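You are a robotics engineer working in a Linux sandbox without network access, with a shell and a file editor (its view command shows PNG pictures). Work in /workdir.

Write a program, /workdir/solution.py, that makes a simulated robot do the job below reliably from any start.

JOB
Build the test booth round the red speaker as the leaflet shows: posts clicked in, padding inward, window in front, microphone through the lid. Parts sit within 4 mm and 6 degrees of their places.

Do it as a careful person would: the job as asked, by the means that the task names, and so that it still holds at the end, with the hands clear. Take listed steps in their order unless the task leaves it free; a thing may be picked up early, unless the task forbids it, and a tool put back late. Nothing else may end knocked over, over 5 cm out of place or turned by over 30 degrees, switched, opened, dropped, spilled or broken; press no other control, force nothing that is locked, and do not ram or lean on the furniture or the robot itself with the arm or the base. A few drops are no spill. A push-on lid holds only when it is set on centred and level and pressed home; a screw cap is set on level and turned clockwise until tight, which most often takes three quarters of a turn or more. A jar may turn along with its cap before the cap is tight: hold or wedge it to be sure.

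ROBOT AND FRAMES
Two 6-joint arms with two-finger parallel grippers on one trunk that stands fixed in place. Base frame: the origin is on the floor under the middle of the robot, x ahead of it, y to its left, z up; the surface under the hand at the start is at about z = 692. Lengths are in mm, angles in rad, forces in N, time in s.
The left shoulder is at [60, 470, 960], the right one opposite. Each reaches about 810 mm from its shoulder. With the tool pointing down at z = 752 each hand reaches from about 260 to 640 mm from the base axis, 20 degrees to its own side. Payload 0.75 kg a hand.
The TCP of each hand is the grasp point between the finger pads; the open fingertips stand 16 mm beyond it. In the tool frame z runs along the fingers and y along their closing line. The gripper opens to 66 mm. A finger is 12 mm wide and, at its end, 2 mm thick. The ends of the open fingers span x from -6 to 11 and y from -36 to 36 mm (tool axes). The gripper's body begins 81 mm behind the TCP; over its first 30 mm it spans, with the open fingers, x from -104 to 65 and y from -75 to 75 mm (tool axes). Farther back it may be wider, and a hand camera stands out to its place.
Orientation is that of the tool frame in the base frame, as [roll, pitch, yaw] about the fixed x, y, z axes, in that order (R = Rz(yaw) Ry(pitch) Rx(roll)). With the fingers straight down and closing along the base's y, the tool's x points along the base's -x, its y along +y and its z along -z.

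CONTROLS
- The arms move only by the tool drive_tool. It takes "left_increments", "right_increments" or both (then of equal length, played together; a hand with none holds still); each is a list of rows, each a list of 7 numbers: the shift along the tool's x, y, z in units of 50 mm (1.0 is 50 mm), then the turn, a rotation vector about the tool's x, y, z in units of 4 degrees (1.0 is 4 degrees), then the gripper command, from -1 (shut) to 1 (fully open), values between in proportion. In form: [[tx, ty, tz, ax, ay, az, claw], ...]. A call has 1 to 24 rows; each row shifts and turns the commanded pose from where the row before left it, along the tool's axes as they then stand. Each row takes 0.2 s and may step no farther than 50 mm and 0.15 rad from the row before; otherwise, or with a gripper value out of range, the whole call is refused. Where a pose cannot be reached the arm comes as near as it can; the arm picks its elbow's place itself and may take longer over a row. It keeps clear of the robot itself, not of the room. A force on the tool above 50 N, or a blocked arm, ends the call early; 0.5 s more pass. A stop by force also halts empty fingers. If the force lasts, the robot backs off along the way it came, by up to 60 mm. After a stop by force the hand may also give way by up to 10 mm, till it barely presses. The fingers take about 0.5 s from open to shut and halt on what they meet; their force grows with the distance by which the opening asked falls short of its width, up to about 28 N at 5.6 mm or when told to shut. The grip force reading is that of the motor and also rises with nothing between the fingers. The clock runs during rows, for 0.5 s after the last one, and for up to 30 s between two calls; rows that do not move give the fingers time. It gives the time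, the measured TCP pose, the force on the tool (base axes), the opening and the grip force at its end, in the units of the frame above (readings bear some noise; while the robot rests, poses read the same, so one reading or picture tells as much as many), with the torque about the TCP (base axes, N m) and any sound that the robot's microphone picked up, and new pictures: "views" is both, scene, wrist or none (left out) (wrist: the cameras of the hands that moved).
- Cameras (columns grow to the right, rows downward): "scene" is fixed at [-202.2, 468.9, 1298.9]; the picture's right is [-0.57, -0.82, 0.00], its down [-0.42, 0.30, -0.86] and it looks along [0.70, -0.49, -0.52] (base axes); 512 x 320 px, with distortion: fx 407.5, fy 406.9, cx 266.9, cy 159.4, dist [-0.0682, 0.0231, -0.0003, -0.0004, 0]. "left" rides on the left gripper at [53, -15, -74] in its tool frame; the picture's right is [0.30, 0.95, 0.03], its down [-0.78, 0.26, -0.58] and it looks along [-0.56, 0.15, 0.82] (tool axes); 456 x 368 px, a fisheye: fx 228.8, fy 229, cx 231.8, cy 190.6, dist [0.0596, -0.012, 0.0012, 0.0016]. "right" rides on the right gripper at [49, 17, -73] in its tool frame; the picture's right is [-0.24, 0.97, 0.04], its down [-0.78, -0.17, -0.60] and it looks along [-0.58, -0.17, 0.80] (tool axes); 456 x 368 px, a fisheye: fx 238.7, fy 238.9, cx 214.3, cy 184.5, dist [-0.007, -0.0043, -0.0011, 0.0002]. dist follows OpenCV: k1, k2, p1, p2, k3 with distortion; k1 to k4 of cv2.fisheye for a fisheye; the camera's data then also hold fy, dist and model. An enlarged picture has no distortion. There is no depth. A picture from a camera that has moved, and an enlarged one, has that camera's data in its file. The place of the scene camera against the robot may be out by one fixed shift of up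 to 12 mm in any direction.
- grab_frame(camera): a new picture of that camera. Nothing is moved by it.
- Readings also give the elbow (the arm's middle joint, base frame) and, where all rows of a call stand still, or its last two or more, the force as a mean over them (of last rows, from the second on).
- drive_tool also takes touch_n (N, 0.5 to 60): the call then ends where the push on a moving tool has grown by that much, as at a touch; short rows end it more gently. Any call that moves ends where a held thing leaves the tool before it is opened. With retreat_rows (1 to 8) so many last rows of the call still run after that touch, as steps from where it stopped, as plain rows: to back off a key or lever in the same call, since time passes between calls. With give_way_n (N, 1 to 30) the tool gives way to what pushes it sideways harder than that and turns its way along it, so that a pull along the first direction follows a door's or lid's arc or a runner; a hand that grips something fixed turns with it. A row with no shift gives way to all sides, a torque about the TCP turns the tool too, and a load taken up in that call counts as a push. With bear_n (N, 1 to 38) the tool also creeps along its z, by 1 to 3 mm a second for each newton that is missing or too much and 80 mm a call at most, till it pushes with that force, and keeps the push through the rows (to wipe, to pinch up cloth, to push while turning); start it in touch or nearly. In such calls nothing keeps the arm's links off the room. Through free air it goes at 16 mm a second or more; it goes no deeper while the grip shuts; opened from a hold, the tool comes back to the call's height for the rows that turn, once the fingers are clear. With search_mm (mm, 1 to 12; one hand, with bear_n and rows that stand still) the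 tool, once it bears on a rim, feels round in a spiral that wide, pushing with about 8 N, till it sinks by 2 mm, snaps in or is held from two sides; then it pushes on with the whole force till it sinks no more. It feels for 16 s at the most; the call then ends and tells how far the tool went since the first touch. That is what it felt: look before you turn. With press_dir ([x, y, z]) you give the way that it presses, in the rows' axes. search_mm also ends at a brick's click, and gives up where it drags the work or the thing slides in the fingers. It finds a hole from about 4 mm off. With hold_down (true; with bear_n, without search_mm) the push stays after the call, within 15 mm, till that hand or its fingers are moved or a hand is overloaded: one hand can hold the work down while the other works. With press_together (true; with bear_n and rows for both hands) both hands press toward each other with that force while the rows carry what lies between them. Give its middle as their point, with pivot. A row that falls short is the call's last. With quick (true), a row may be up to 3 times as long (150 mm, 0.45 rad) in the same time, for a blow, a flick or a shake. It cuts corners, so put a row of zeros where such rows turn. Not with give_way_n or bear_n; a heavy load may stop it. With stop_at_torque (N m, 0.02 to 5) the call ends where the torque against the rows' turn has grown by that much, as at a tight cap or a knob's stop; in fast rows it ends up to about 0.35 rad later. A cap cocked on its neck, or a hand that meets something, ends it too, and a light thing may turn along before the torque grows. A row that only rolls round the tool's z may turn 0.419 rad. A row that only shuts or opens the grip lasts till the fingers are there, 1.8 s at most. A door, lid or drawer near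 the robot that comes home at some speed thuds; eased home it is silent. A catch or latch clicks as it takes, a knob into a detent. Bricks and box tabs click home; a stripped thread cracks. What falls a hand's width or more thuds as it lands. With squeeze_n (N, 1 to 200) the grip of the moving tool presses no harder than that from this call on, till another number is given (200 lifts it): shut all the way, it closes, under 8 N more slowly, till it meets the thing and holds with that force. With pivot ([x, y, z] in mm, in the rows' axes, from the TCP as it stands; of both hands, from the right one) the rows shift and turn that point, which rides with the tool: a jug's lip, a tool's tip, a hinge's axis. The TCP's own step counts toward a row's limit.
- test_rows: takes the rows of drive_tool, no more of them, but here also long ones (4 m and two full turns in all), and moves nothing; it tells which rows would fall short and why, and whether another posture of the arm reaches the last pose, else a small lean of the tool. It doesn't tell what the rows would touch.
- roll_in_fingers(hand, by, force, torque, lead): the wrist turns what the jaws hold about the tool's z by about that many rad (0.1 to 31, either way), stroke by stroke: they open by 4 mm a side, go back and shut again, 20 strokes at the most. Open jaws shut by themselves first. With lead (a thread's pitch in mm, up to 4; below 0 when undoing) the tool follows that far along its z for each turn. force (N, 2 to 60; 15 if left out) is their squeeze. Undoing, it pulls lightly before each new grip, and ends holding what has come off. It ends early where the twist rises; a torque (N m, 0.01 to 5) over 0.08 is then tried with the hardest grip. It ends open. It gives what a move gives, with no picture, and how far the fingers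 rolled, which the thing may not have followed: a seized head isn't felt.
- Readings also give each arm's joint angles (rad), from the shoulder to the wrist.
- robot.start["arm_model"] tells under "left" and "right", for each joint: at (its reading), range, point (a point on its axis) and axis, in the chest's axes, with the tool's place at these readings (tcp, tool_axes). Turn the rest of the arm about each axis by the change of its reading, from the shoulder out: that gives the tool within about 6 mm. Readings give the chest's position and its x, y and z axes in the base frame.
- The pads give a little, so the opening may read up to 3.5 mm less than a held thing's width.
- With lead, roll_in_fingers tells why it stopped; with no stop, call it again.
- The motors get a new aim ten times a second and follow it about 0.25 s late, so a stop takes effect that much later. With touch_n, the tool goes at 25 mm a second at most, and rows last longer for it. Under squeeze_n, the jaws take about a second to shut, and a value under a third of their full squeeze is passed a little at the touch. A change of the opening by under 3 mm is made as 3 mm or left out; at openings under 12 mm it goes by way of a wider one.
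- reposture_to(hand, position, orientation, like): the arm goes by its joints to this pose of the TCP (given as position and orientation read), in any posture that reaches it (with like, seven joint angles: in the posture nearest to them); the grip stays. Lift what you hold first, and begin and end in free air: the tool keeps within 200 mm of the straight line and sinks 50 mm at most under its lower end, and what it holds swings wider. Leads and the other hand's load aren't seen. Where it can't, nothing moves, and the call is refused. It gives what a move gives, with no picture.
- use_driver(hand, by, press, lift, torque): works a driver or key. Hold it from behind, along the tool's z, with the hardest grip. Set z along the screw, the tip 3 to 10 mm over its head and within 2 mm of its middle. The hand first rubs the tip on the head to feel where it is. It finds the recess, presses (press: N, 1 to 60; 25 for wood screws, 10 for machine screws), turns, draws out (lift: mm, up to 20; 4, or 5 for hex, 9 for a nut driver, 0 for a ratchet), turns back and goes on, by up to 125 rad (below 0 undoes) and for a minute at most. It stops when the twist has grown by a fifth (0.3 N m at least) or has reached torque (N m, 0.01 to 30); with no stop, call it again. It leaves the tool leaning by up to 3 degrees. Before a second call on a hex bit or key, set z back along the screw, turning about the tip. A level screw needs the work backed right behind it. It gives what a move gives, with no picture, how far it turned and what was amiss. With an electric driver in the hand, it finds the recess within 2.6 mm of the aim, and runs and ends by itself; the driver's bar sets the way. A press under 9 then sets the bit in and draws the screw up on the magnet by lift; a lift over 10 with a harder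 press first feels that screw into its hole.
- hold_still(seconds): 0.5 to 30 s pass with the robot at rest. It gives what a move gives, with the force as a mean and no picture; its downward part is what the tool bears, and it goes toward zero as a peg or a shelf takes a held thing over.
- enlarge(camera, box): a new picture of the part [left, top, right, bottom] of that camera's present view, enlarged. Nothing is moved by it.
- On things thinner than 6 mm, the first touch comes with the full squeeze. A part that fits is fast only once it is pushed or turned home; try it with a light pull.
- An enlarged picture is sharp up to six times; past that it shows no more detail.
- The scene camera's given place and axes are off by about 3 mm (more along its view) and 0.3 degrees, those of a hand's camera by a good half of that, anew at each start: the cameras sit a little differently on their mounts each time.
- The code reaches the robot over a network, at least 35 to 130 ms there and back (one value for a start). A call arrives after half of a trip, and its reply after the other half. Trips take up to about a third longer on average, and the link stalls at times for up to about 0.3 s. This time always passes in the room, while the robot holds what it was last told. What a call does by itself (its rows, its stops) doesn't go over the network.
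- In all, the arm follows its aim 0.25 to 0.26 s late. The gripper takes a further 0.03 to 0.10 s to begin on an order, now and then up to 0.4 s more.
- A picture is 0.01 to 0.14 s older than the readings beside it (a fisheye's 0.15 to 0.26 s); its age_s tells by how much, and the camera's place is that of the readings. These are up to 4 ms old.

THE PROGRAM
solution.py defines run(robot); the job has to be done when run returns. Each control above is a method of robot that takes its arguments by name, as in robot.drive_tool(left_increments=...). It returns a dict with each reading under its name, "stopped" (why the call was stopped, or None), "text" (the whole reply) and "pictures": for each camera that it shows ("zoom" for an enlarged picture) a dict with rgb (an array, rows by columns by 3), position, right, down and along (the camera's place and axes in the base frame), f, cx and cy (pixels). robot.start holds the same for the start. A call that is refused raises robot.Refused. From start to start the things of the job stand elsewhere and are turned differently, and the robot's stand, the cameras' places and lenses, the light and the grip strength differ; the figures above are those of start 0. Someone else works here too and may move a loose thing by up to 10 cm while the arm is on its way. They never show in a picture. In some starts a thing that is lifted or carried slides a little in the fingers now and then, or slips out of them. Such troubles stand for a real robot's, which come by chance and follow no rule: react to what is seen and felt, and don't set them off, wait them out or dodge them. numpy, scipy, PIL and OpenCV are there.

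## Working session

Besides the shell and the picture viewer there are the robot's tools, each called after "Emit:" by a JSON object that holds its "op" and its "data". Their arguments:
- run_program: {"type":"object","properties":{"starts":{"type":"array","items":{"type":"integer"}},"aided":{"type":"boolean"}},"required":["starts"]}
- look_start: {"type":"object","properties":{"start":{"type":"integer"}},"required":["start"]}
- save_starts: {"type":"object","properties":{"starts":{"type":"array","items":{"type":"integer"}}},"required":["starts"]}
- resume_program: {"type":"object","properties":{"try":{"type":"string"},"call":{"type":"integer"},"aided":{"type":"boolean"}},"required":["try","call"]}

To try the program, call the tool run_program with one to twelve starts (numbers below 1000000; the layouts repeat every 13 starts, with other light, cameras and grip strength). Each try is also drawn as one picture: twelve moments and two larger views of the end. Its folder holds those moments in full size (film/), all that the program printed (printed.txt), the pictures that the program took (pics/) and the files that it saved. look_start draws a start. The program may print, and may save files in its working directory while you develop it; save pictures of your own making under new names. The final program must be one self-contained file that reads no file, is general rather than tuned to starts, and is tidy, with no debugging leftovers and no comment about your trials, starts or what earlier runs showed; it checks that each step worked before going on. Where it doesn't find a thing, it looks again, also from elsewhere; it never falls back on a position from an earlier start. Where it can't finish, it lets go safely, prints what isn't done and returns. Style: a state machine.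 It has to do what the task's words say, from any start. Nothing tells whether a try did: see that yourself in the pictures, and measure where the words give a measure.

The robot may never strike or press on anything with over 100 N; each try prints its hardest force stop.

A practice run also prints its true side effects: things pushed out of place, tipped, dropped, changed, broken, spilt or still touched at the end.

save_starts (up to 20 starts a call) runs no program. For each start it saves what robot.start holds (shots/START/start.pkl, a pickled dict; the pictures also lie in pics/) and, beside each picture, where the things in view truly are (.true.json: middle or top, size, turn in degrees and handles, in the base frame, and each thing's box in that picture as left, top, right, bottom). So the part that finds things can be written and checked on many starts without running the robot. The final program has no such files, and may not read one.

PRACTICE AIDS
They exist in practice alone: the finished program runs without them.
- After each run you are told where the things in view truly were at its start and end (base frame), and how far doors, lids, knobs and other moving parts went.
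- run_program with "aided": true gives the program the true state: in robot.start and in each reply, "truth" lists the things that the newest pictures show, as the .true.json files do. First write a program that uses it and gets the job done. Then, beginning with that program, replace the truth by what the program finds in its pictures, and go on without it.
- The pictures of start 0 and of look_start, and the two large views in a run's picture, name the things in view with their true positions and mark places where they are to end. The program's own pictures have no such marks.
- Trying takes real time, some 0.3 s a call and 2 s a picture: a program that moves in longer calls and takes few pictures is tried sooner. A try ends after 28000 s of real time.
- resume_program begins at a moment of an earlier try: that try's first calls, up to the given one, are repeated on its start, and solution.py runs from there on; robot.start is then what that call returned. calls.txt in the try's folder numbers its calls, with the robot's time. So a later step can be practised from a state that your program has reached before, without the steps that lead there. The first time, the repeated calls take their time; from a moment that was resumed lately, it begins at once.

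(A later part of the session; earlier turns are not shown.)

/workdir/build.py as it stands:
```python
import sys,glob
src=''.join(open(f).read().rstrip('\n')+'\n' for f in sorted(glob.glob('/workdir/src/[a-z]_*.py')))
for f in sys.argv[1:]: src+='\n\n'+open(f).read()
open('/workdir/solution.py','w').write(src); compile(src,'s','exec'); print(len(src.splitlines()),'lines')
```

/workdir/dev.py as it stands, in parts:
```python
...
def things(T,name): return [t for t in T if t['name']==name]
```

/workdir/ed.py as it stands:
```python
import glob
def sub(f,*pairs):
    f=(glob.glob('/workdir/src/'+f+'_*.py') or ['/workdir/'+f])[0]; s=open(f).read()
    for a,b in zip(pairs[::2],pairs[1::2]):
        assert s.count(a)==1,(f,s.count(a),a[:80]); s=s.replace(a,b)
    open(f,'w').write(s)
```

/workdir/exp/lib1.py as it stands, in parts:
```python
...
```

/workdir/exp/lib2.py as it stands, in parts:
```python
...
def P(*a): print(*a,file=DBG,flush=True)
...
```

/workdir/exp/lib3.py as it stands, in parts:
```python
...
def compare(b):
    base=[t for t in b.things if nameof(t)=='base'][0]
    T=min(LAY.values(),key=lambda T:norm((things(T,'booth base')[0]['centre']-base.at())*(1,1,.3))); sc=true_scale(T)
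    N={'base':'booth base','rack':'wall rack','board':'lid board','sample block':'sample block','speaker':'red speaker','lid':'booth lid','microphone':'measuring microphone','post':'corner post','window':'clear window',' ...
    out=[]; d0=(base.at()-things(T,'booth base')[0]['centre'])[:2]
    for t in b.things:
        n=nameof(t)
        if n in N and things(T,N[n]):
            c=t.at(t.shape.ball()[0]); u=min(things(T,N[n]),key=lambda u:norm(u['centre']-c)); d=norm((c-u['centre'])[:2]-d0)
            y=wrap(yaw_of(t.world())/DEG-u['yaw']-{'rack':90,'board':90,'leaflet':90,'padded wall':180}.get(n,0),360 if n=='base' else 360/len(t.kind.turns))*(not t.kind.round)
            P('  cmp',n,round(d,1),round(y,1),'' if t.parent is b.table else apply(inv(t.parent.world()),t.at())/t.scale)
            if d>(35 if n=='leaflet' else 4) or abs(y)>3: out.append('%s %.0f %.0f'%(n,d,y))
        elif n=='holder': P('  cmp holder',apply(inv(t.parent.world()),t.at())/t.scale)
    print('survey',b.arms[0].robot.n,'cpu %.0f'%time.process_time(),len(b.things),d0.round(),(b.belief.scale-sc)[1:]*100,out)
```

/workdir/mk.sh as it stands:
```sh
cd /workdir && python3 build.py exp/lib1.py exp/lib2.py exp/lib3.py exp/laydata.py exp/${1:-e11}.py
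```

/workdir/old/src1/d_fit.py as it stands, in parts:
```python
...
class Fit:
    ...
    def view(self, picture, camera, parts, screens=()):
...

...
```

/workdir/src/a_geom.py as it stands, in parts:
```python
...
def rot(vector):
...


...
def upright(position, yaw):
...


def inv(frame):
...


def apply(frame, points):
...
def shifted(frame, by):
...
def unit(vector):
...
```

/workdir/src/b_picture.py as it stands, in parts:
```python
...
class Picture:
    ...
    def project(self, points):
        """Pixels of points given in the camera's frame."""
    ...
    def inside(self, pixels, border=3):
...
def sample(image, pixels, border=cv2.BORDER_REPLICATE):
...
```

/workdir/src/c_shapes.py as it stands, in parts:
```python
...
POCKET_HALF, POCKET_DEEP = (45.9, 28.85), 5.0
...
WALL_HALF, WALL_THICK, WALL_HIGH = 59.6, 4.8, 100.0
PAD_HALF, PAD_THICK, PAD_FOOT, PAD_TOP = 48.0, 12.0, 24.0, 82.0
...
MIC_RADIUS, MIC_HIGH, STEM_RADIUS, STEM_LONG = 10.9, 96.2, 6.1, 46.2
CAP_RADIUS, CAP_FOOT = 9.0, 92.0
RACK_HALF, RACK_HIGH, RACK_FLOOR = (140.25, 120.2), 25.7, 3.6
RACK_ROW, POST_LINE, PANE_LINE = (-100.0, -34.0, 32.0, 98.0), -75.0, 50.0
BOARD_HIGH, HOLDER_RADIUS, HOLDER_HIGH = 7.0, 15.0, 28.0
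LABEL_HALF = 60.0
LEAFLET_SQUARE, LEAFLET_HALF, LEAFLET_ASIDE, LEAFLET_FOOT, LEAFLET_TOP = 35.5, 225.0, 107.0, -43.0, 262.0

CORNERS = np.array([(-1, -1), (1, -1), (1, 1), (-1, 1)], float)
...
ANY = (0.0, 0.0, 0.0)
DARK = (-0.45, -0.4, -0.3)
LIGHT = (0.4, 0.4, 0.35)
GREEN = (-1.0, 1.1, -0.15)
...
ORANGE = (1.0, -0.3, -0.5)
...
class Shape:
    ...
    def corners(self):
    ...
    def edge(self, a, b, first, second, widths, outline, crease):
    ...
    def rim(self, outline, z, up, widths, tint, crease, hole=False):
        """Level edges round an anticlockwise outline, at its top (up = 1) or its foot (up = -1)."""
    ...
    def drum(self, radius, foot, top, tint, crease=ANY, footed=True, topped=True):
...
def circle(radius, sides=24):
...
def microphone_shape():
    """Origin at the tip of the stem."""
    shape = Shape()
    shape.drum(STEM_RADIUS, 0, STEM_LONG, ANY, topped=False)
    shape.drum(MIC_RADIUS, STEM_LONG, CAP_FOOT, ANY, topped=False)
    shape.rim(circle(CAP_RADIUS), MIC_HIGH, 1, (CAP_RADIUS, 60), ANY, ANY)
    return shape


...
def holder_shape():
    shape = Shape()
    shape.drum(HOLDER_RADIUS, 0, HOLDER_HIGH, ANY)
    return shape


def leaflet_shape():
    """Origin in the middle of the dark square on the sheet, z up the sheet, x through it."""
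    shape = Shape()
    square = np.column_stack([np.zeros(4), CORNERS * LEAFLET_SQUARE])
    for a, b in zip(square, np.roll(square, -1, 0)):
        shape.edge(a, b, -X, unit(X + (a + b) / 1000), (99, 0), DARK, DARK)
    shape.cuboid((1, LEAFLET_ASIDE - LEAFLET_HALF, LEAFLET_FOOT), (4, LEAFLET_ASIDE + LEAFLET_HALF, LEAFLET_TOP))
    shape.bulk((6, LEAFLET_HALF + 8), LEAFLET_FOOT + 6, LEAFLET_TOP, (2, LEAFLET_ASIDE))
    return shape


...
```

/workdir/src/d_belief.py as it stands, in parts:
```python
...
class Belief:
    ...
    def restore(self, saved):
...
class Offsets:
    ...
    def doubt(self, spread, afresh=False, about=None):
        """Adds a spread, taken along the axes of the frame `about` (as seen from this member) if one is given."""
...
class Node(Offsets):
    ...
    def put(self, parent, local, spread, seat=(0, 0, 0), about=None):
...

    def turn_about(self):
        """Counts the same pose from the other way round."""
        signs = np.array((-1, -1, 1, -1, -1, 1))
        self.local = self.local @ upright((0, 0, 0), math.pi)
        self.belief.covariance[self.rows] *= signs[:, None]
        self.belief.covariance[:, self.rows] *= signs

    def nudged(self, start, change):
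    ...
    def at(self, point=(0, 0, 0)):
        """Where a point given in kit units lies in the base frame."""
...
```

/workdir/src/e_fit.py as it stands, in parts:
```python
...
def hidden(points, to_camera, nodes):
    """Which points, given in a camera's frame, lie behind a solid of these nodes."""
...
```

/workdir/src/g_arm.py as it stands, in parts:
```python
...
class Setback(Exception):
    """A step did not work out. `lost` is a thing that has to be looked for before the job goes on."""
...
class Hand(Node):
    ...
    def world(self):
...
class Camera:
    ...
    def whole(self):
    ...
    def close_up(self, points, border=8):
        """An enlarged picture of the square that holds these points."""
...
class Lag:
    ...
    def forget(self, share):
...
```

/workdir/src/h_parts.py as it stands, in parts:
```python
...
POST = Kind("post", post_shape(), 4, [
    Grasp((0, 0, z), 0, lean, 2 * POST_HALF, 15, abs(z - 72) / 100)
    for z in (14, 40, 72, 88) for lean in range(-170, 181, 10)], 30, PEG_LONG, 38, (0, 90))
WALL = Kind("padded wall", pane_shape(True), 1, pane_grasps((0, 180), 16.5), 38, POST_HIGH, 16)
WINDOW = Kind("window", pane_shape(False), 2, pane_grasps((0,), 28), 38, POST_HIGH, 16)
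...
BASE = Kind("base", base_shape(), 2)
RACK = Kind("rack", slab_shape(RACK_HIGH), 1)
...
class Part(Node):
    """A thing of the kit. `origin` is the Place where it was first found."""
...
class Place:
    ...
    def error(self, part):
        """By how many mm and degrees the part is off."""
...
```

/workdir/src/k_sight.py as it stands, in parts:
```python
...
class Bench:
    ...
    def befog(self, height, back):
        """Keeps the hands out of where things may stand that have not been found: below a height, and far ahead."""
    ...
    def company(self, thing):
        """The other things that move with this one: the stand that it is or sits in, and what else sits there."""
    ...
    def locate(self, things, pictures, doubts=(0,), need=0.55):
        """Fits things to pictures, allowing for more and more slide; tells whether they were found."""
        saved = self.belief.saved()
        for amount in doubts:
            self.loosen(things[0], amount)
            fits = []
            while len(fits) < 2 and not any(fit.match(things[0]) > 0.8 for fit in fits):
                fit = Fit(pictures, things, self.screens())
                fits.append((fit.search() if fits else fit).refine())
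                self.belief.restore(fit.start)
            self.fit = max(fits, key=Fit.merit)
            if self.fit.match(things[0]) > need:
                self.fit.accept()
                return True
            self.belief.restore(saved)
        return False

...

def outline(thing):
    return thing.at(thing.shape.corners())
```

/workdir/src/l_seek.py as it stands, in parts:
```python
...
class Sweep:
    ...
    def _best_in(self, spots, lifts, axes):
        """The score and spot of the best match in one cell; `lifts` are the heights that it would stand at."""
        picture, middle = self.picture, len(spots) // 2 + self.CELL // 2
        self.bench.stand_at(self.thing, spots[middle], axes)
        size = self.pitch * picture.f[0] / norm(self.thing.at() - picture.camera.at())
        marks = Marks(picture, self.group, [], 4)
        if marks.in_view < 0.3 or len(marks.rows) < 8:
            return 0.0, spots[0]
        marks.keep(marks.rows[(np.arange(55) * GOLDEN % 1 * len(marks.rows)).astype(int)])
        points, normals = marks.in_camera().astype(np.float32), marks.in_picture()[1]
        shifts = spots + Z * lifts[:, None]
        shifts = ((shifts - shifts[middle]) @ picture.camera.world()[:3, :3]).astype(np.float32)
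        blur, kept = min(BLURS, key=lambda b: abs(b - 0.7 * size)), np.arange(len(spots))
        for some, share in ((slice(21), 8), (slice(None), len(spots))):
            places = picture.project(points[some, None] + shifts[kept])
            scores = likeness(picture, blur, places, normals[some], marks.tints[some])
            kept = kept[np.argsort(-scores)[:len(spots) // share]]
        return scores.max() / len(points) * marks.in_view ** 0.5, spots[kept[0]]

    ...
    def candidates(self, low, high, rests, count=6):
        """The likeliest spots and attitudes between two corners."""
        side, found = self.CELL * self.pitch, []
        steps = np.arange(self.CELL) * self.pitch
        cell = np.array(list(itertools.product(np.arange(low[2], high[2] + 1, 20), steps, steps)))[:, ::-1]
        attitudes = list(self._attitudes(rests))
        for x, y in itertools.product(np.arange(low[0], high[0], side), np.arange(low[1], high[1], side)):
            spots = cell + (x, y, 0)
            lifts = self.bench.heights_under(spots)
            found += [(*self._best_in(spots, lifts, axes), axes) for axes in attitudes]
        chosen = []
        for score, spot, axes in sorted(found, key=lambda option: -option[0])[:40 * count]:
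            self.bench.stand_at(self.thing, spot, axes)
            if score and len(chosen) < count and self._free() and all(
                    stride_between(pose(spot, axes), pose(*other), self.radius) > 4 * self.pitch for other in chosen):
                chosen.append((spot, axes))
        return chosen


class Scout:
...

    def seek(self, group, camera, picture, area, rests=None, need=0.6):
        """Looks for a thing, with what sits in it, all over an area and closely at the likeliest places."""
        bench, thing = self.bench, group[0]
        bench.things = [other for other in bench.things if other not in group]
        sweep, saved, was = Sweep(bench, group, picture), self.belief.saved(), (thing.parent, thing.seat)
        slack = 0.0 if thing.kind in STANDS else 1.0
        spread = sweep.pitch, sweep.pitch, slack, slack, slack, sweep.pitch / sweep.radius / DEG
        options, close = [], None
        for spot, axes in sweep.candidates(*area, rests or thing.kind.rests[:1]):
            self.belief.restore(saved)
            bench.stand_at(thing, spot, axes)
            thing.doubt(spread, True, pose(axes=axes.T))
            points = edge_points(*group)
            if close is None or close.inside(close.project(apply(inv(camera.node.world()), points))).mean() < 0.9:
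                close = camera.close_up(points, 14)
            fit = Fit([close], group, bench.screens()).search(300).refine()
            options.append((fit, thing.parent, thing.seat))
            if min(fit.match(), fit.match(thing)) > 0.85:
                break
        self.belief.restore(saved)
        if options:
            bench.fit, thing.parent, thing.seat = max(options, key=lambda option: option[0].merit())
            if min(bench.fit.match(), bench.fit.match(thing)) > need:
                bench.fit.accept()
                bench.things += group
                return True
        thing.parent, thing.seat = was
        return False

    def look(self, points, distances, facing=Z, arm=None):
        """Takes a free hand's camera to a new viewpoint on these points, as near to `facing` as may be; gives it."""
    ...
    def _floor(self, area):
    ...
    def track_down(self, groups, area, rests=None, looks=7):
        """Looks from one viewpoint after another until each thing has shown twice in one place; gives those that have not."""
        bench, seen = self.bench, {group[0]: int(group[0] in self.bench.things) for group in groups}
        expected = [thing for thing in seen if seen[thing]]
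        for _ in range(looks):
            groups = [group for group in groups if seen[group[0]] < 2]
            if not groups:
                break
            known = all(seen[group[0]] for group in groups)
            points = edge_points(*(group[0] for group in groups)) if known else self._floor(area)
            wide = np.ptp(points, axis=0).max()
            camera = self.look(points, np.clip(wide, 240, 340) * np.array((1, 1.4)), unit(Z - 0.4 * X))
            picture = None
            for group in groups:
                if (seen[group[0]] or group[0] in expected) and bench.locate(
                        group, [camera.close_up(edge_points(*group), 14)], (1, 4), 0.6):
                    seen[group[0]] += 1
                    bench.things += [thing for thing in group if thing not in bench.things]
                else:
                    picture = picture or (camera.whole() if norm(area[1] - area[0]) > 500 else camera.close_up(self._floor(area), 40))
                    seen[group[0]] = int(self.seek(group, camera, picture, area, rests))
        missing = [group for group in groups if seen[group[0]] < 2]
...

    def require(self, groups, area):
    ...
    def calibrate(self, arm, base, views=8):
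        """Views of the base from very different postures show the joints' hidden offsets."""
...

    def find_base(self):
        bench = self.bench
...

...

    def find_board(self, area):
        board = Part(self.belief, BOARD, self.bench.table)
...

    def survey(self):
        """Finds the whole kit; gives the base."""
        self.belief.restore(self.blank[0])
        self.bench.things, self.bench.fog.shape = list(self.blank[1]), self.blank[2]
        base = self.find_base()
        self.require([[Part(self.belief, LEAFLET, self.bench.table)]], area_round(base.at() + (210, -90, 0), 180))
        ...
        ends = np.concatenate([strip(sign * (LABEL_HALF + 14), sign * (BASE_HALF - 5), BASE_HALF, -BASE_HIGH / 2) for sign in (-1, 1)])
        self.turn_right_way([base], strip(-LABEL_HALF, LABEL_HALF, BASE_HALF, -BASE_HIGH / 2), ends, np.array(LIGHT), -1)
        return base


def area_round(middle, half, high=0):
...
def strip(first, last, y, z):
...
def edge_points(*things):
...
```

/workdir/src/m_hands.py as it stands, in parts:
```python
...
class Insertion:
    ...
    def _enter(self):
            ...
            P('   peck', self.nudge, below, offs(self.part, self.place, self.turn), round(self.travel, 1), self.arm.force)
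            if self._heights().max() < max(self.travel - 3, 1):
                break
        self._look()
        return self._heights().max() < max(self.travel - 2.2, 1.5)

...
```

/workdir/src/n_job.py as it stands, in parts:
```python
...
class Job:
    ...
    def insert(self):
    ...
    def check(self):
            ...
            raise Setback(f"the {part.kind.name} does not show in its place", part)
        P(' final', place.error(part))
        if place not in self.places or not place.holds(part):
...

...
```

View /workdir/v/a.png

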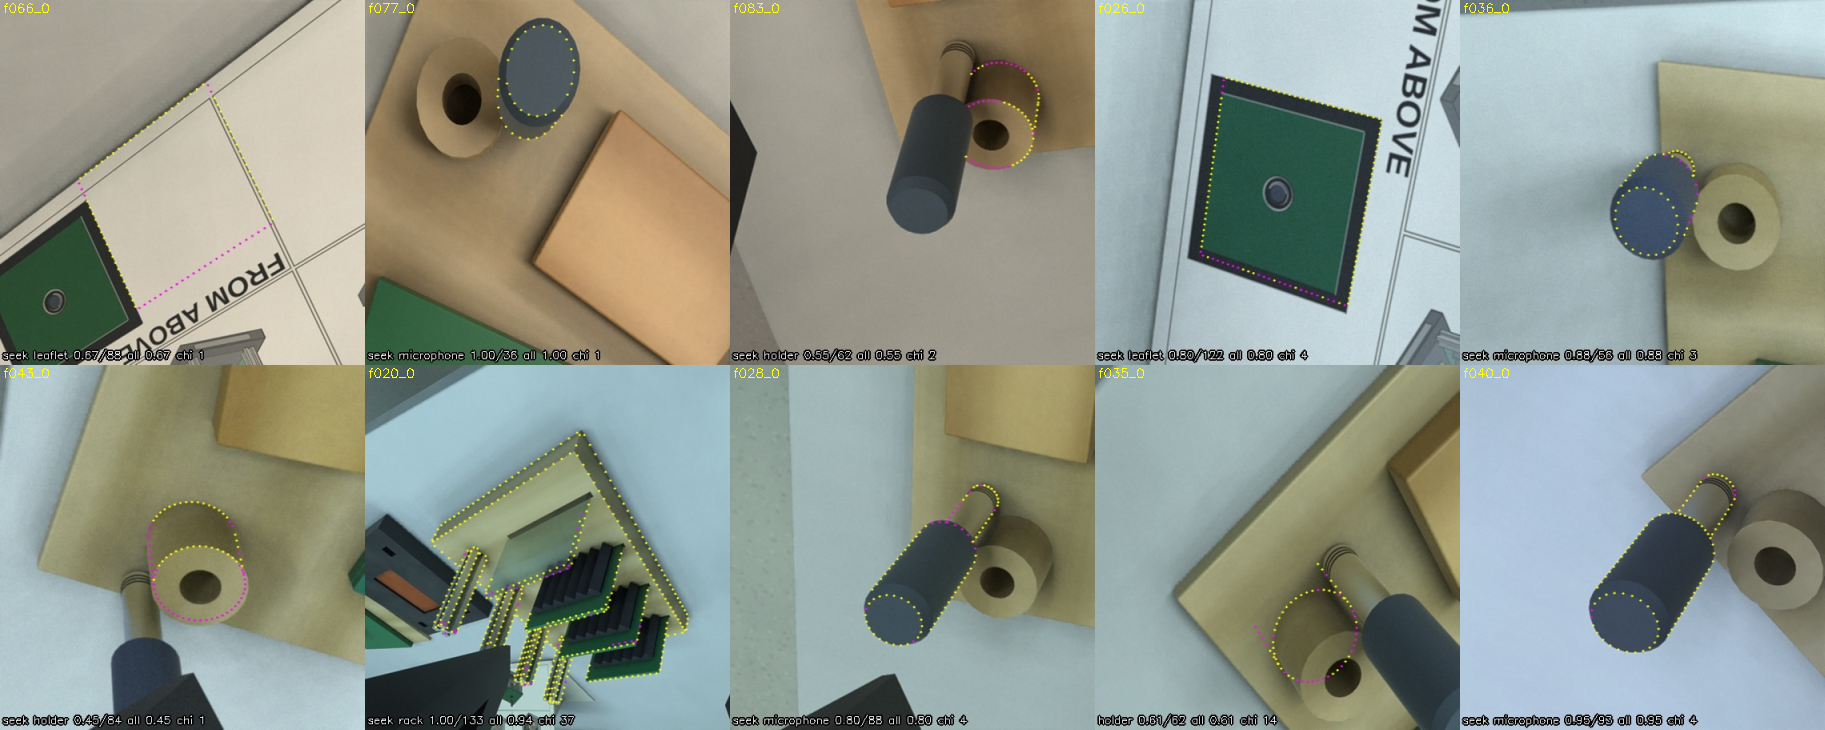

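```bash
cd /workdir && cat > /tmp/ed6.py <<'EOF'
import sys,re; sys.path.insert(0,'/workdir')
from ed import sub
sub('c','7.0, 15.0, 28.0','7.0, 16.0, 28.3','LEAFLET_TOP = 35.5,','LEAFLET_TOP = 36.5,',
'''    shape.drum(HOLDER_RADIUS, 0, HOLDER_HIGH, ANY)
''','''    shape.drum(HOLDER_RADIUS, 0, HOLDER_HIGH, ANY)
    shape.rim(circle(STEM_RADIUS + 0.8), HOLDER_HIGH, 1, (9, 60), LIGHT, LIGHT, hole=True)
''','''    square = np.column_stack([np.zeros(4), CORNERS * LEAFLET_SQUARE])
    for a, b in zip(square, np.roll(square, -1, 0)):
        shape.edge(a, b, -X, unit(X + (a + b) / 1000), (99, 0), DARK, DARK)
''','''    for half, tint in ((LEAFLET_SQUARE, np.multiply(DARK, 0.1)), (0.83 * LEAFLET_SQUARE, np.multiply(GREEN, 0.3))):
        square = np.column_stack([np.zeros(4), CORNERS * half])
        for a, b in zip(square, np.roll(square, -1, 0)):
            shape.edge(a, b, -X, unit(X + (a + b) / 1000), (99, 0), tint, tint)
''','''    shape.rim(circle(CAP_RADIUS)''','''    shape.rim(circle(MIC_RADIUS), CAP_FOOT, 1, (0.01, 60), ANY, ANY)
    shape.rim(circle(CAP_RADIUS)''')
sub('k','''def outline(thing):
    return thing.at(thing.shape.corners())''','''def outline(*things):
    return np.concatenate([thing.at(thing.shape.corners()) for thing in things])''')
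s=open('/workdir/src/l_seek.py').read()
a=s.index('    def find_base('); b=s.index('    def find_board(')
s=s[:a]+'''    def shade(self, picture, thing, points):
        """Log colour at these points on a thing, or None if they are not in view."""
        to_camera = inv(picture.camera.world())
        points = apply(to_camera, thing.at(points))
        pixels = picture.project(points)
        screens = [other for other in self.bench.screens() if other is not thing]
        shown = picture.inside(pixels) & ~hidden(points, to_camera, screens)
        if shown.mean() < 0.4:
            return None
        return np.log(np.quantile(sample(picture.rgb, pixels[None, shown])[0], 0.6, axis=0) + 12)

    def contrast(self, picture, thing, inner, outer, tint):
        """By how much the inner points are more of this tint than the outer ones; 0 if either is not in view."""
        shades = [self.shade(picture, thing, points) for points in (inner, outer)]
        return 0.0 if any(shade is None for shade in shades) else (shades[0] - shades[1]) @ tint

    def find_base(self):
        """Finds the dark plate with its orange pocket, and sets both arms' errors by it."""
        bench = self.bench
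        base = Part(self.belief, BASE, bench.table)
        ends = np.concatenate([circle(3, 8) + (sign * 36, 0) for sign in (-1, 1)]) @ np.eye(2, 3)
        for x, y in ((440, -130), (440, 130), (420, -330), (500, -50), (420, 330)):
            self.forget()
            area = area_round((x, y), 215, 120)
            camera = self.look(self._floor(area), (400, 500))
            if not self.seek([base], camera, camera.whole(), area, need=0.75):
                continue
            along = self.contrast(bench.fit.pictures[0], base, ends - Z * POCKET_DEEP, ends[:, (1, 0, 2)], ORANGE)
            P('  pocket', along)
            if abs(along) > 0.3:
                bench.table.local = shifted(bench.table.local, Z * base.local[2, 3])
                base.local = shifted(base.local, -Z * base.local[2, 3])
                base.count_from(0 if along > 0 else math.pi / 2)
                bench.befog(160, base.at()[0] + 160)
                for arm in (camera.arm, camera.arm.other):
                    self.calibrate(arm, base)
                self.belief.size.doubt((0.2, 2.5, 0, 0, 0, 0))
                return base
        raise Setback("the base is nowhere to be seen")

    def turn_right_way(self, things, inner, outer, tint, side):
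        """Of two equal ways round, gives each thing the one that has a patch of this tint on that side of its y."""
        votes = {thing: 0 for thing in things}
        for attempt in range(9):
            unsure = [thing for thing in things if abs(votes[thing]) < 2]
            if not unsure:
                break
            normal = unsure[0].world()[:3, 1]
            normal = normal * (np.sign(-normal[0]) if abs(normal[0]) > 0.4 else (-1) ** attempt)
            points = [thing.at(outer * (1, np.sign(normal @ thing.world()[:3, 1]), 1)) + normal for thing in unsure]
            camera = self.look(np.concatenate(points), (240, 380), unit(normal + 1.2 * Z))
            picture = camera.close_up(outline(*things), 15)
            self.bench.locate([things[0]] + self.bench.company(things[0]), [picture])
            for thing in things:
                facing = unit(apply(inv(thing.world()), camera.node.at()) - inner.mean(0) * (1, 0, 1))[1]
                mirror = 1, np.sign(facing), 1
                step = self.contrast(picture, thing, inner * mirror, outer * mirror, tint)
                P('  contrast', thing.kind.name, facing, step)
                if step and abs(facing) > 0.2 + inner[0, 1] / 300:
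                    votes[thing] += np.sign(facing * side * (step - 0.25))
        for thing, vote in votes.items():
            if not vote:
                raise Setback(f"it does not show which way round the {thing.kind.name} is")
            thing.count_from(0 if vote > 0 else math.pi)

    def find_window(self, panes):
        """The pane whose upper edge is clearly the least green."""
        top = np.linspace((-50, 0, WALL_HIGH), (50, 0, WALL_HIGH), 40)
        for _ in range(4):
            picture = self.look(outline(*panes)[1::2], (220, 320)).close_up(outline(*panes), 15)
            self.bench.locate([panes[0].parent] + self.bench.company(panes[0].parent), [picture], need=0)
            shades = [self.shade(picture, pane, top) for pane in panes]
            if all(shade is not None for shade in shades):
                greens = np.array(shades) @ GREEN
                P('  greens', greens)
                if np.diff(np.sort(greens))[0] > 0.25:
                    return panes[greens.argmin()]
        raise Setback("it does not show which pane is the window")

    def find_rack(self, area):
        rack = Part(self.belief, RACK, self.bench.table)
        across, play = upright((0, 0, 0), math.pi / 2), (1.5, 1, 0.5, 2, 0.2, 1)
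        posts = [Part(self.belief, POST, rack, None, (1, 1, 0.3, 0.5, 0.5, 2.5), (x, POST_LINE, 0)) for x in RACK_ROW]
        panes = [Part(self.belief, WALL, rack, across, play, (x, PANE_LINE, RACK_FLOOR - RACK_HIGH)) for x in RACK_ROW]
        self.require([[rack] + posts + panes], area)
        window = self.find_window(panes)
        window.kind, window.shape = WINDOW, WINDOW.shape
        window.put(rack, across, play, window.seat)
        padding, border = (strip(-40, 40, WALL_THICK / 2, z) for z in (PAD_TOP - 10, WALL_HIGH - 7))
        self.turn_right_way([pane for pane in panes if pane is not window], padding, border, -np.array(GREEN), 1)

'''+s[b:]
open('/workdir/src/l_seek.py','w').write(s)
sub('l','''        self.belief.restore(self.blank[0])
        self.bench.things, self.bench.fog.shape = list(self.blank[1]), self.blank[2]
''','','''    def seek(''','''    def forget(self):
        self.belief.restore(self.blank[0])
        self.bench.things, self.bench.fog.shape = list(self.blank[1]), self.blank[2]

    def seek(''','normals[some], marks.tints[some])','normals[some], marks.tints[some] / 2)',
'close = camera.close_up(points, 14)','close = camera.close_up(outline(*group), 14)','camera.close_up(edge_points(*group), 14)','camera.close_up(outline(*group), 14)',
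'ends, np.array(LIGHT), -1','ends, LIGHT, -1','high[2] + 1, 20)','high[2] + 1, 30)')
sub('d','''    def turn_about(self):
        """Counts the same pose from the other way round."""
        signs = np.array((-1, -1, 1, -1, -1, 1))
        self.local = self.local @ upright((0, 0, 0), math.pi)
        self.belief.covariance[self.rows] *= signs[:, None]
        self.belief.covariance[:, self.rows] *= signs
''','''    def count_from(self, yaw):
        """Turns the frame about its z; what is known of its place stays."""
        covariance, turn = self.belief.covariance, np.kron(np.eye(2), rot(Z * yaw))
        self.local = self.local @ upright((0, 0, 0), yaw)
        covariance[self.rows] = turn.T @ covariance[self.rows]
        covariance[:, self.rows] = covariance[:, self.rows] @ turn
''')
EOF
python3 /tmp/ed6.py; sh mk.sh; grep -v 'fit.* ok\|seek\|cmp\|contrast' runs/019_start9/dbg.txt | grep -v 'down\|then' | cut -c1-110 | head -90
```

```text
2351 lines
SETBACK the base is nowhere to be seen 34
SETBACK the base is nowhere to be seen 73
  panes [np.float64(0.8545454545454545), np.float64(1.0), np.float64(0.9642857142857143), np.float64(1.0)]
== sample block [ 0.  0. -5.] call 202 2.9 R0@[0. 6.] [-7.36 -8.86]
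   grasp [ 0.67  0.31 -0.09]
   seen [-0.1  1.4 17.2  0.2 -0.   0. ] [17.29 17.13 17.29 17.13]
   peck (0, 0) 4 [-0.3 -0.   0.6 -0.1  0.1 -0. ] 4.6 [1.7 1.2 3.7]
   seen [ 0.1  0.2  0.8 -0.   0.2 -0. ] [0.61 0.63 0.93 0.95]
   press 6 [-0.6  0.3  0.5  0.   0.3 -0. ] [-0.1 -1.4  8.3] False
   seen [0.4 0.4 0.8 0.1 0.1 0. ] [0.81 0.68 0.93 0.8 ]
 final (0.2873000427493785, 0.4616991210412558)
== speaker [0.  0.  9.8] call 237 0.1 R0@[ 0. 32.] [-7.25 -8.63]
   grasp [ 0.06 -0.32 -0.52]
   seen [ 0.9 -1.6 12.6 -0.1 -0.2  0.3] [12.47 12.49 12.64 12.66]
   peck (0, 0) 4 [-0.   0.3  1.3 -0.   0.1  0.1] 0.0 [-8.  -5.7 10.6]
   peck (0, 0) 7 [-0.5  0.1  1.1 -0.   0.2  0.1] 0.0 [-8.1 -6.7 16.3]
   seen [-0.1  0.6  1.2  0.1  0.4  0. ] [1.41 1.3  1.13 1.03]
   seen [-0.6  0.5  1.5  0.   0.4 -0. ] [1.71 1.56 1.4  1.25]
 final (1.7731998259057318, 0.5031075188090286)
== post [ 66.1 -66.1   0. ] call 277 0.0 R0@[ 0. 72.] [-7.22 -8.59]
   grasp [-0.07  0.47 -0.17]
   seen [-0.3 -1.3 23.5  0.1  0.1 -0.2] [23.58 23.54 23.55 23.51]
   peck (0, 0) 4 [ 0.2 -0.1  8.7 -0.2  0.1  0.1] 11.9 [3.  0.1 2.1]
   seen [-0.  -0.7  8.8 -0.2  0.1  0.1] [8.84 8.8  8.9  8.86]
   press 6 [-0.5 -0.3  2.  -0.1  0.1  0.2] [0.2 1.8 7.7] False
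  call 310 heard snap stopped None
   press 14 [-0.7 -0.1  1.1 -0.1  0.1  0.2] [ 3.7  2.6 14.8] True
 final (1.658007153325153, 0.19477112008059472)
== post [66.1 66.1  0. ] call 319 0.0 R0@[ 0. 72.] [-7.2  -8.05]
   grasp [-0.22 -0.08  0.18]
   seen [ 0.3  0.1 25.7  0.   0.  -0.3] [25.71 25.72 25.72 25.73]
   peck (0, 0) 4 [-0.  -0.2  7.7 -0.1  0.2  0.1] 12.0 [0.7 1.2 3.5]
   seen [-0.3  0.5  7.4  0.1  0.1  0.3] [7.4  7.43 7.42 7.45]
  call 350 heard snap stopped None
   press 6 [0.3 0.1 1.  0.1 0.  0.4] [ 0.3  1.3 10.1] True
 final (0.7752470761574747, 0.4471882076504543)
== post [-66.1  66.1   0. ] call 359 0.0 R0@[ 0. 72.] [-7.15 -8.  ]
   grasp [-0.07 -0.06 -0.8 ]
   seen [-0.6  1.2 24.7  0.4 -0.  -0.2] [24.78 24.79 24.64 24.65]
   peck (0, 0) 4 [ 0.4  0.9 12.4  0.2 -0.2  0.1] 12.0 [-2.8 -1.7  9.1]
   peck (0, 0) 7 [-0.  -0.8  6.   0.1 -0.2  0.2] 12.0 [1.6 0.6 2.2]
   seen [-0.  -0.3  5.8  0.3 -0.2  0.2] [5.83 5.9  5.75 5.81]
  call 396 heard snap stopped None
   press 6 [-0.  -0.8  0.6 -0.1  0.1  0.1] [0.5 0.8 8.2] True
 final (1.3645044846152699, 0.07772844346475234)
== post [-66.1 -66.1   0. ] call 405 0.1 R10@[ 0. 72.] [-7.13 -7.86]
   grasp [-0.02 -0.78  0.5 ]
   seen [-0.2  0.5 24.6  0.2 -0.1 -0.2] [24.59 24.63 24.52 24.56]
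   peck (0, 0) 4 [ 0.3 -0.1  8.1 -0.2  0.1 -0.2] 12.0 [2.1 1.8 3. ]
   seen [-0.  -0.2  8.3 -0.2  0.1 -0.2] [8.26 8.22 8.33 8.29]
  call 438 heard snap stopped None
   press 6 [-0.3  0.5  1.5 -0.   0.1  0.2] [1.8 0.8 8.3] True
 final (1.3642331969496304, 1.5431220822430525)
== padded wall [ 0.  66.1  0. ] call 446 1.0 R40@[ 0. 88.] [-7.13 -7.78]
   grasp [1.23 0.44 0.41]
   seen [  0.1   1.3 110.   -0.1  -0.1  -0.1] [109.86 109.84 110.06 110.05]
   peck (0, 0) 4 [-1.2  0.5 90.   0.1  0.3  0.1] 93.8 [0.5 1.  3.7]
   seen [-0.3  0.5 90.6 -0.   0.   0. ] [90.68 90.68 90.61 90.61]
   press 6 [ 1.   0.   1.5 -0.2 -0.2  0.2] [0.2 2.5 8.6] False
   press 14 [ 0.7 -0.4  1.2 -0.2 -0.1  0. ] [ 2.   0.3 10.8] False
   seen [ 0.9 -0.5  0.8 -0.2 -0.2  0.1] [0.66 0.61 0.98 0.93]
 final (1.0672497007296322, 0.14594667899163424)
== padded wall [-66.1   0.    0. ] call 493 0.2 R20@[ 0. 86.] [-7.13 -7.72]
   grasp [-0.42  0.44 -0.84]
   seen [  0.1  -1.8 109.4  -0.5  -1.2  -0.6] [108.29 108.13 110.62 110.46]
   peck (0, 0) 4 [ 0.9  0.1 91.   0.1 -0.   0.2] 93.9 [ 1.9 -0.2  4.8]
   peck (0, 0) 7 [ 0.6  0.1 87.5  0.1  0.1  0.1] 93.9 [0.6 0.6 2.5]
   seen [ 0.8 -0.1 87.7 -0.1 -0.3  0. ] [87.43 87.4  88.08 88.05]
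   press 6 [ 0.6 -0.8  1.4  0.1 -0.1 -0. ] [-0.6 -1.1 11. ] False
   press 14 [ 0.6 -0.9  1.2  0.1 -0.1 -0. ] [ 4.2  1.5 16.7] False
   seen [0.7 0.4 1.1 0.1 0.  0.2] [1.13 1.15 1.08 1.09]
 final (1.201292593097807, 0.2981230157103252)
== padded wall [66.1 -0.   0. ] call 540 0.0 R10@[ 0. 85.] [-7.12 -7.69]
   grasp [-0.16 -0.5   0.06]
   seen [ -0.8  -0.2 108.9  -0.1  -0.3  -0. ] [108.63 108.61 109.26 109.24]
   peck (0, 0) 4 [ 0.5 -0.4 89.6  0.  -0.1  0. ] 93.9 [1.1 1.2 2.2]
   seen [ 1.1 -0.1 90.  -0.  -0.3  0.1] [89.76 89.74 90.26 90.25]
   press 6 [ 0.7  0.3  1.5  0.1 -0.2  0.2] [ 5.4  4.  11.8] False
   press 14 [ 0.7  0.5  1.4  0.2 -0.2  0.1] [ 4.3  4.8 18.9] False
   seen [ 1.   0.1  1.   0.1 -0.1  0.1] [0.96 0.98 1.1  1.12]
 final (1.2238768595216185, 0.32629373603556044)
== window [  0.  -66.1   0. ] call 588 0.0 R0@[ 0. 72.] [-7.14 -7.68]
   grasp [ 0.83 -0.62  0.22]
   seen [ -0.6   1.1 107.3   0.1  -0.2  -0.4] [107.52 107.51 107.19 107.18]
   peck (0, 0) 4 [ 0.8  0.  88.9  0.1 -0.  -0. ] 93.9 [1.7 1.  3.1]
   seen [-0.4 -0.2 89.2  0.2  0.2 -0.1] [89.07 89.06 89.4  89.39]
   press 6 [ 0.2 -0.3  1.3  0.   0.1  0. ] [2.9 1.5 9.6] False
   press 14 [-0.1 -0.3  1.  -0.2  0.1  0. ] [-1.6  0.  17.6] False
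   seen [-0.8 -0.4  0.8 -0.2  0.3  0.1] [0.54 0.55 1.06 1.07]
 final (0.8898890239827756, 0.1573361327981425)
```

```bash
cd /workdir && python3 - <<'EOF'
from ed import sub
sub('m','max(self.travel - 3, 1):','max(self.travel - 3, 2):','max(self.travel - 2.2, 1.5)','max(self.travel - 2.2, 2.6)')
sub('k','''        saved = self.belief.saved()
        for amount''','''        self.belief.size.doubt((0.02, 0.15, 0, 0, 0, 0))
        saved = self.belief.saved()
        for amount''')
sub('l','''                self.belief.size.doubt((0.2''','''                P('  calibrated', self.belief.size.local[:2])
                self.belief.size.doubt((0.2''')
sub('n',"P(' final', place.error(part))","P(' final', np.array(place.error(part)), (inv(place.world()) @ part.world())[:3, 3])")
sub('exp/lib3.py',"out=[]; d0","P('  truesize',sc[1:]*100-100); out=[]; d0")
EOF
sh mk.sh
```

```text
2353 lines
```

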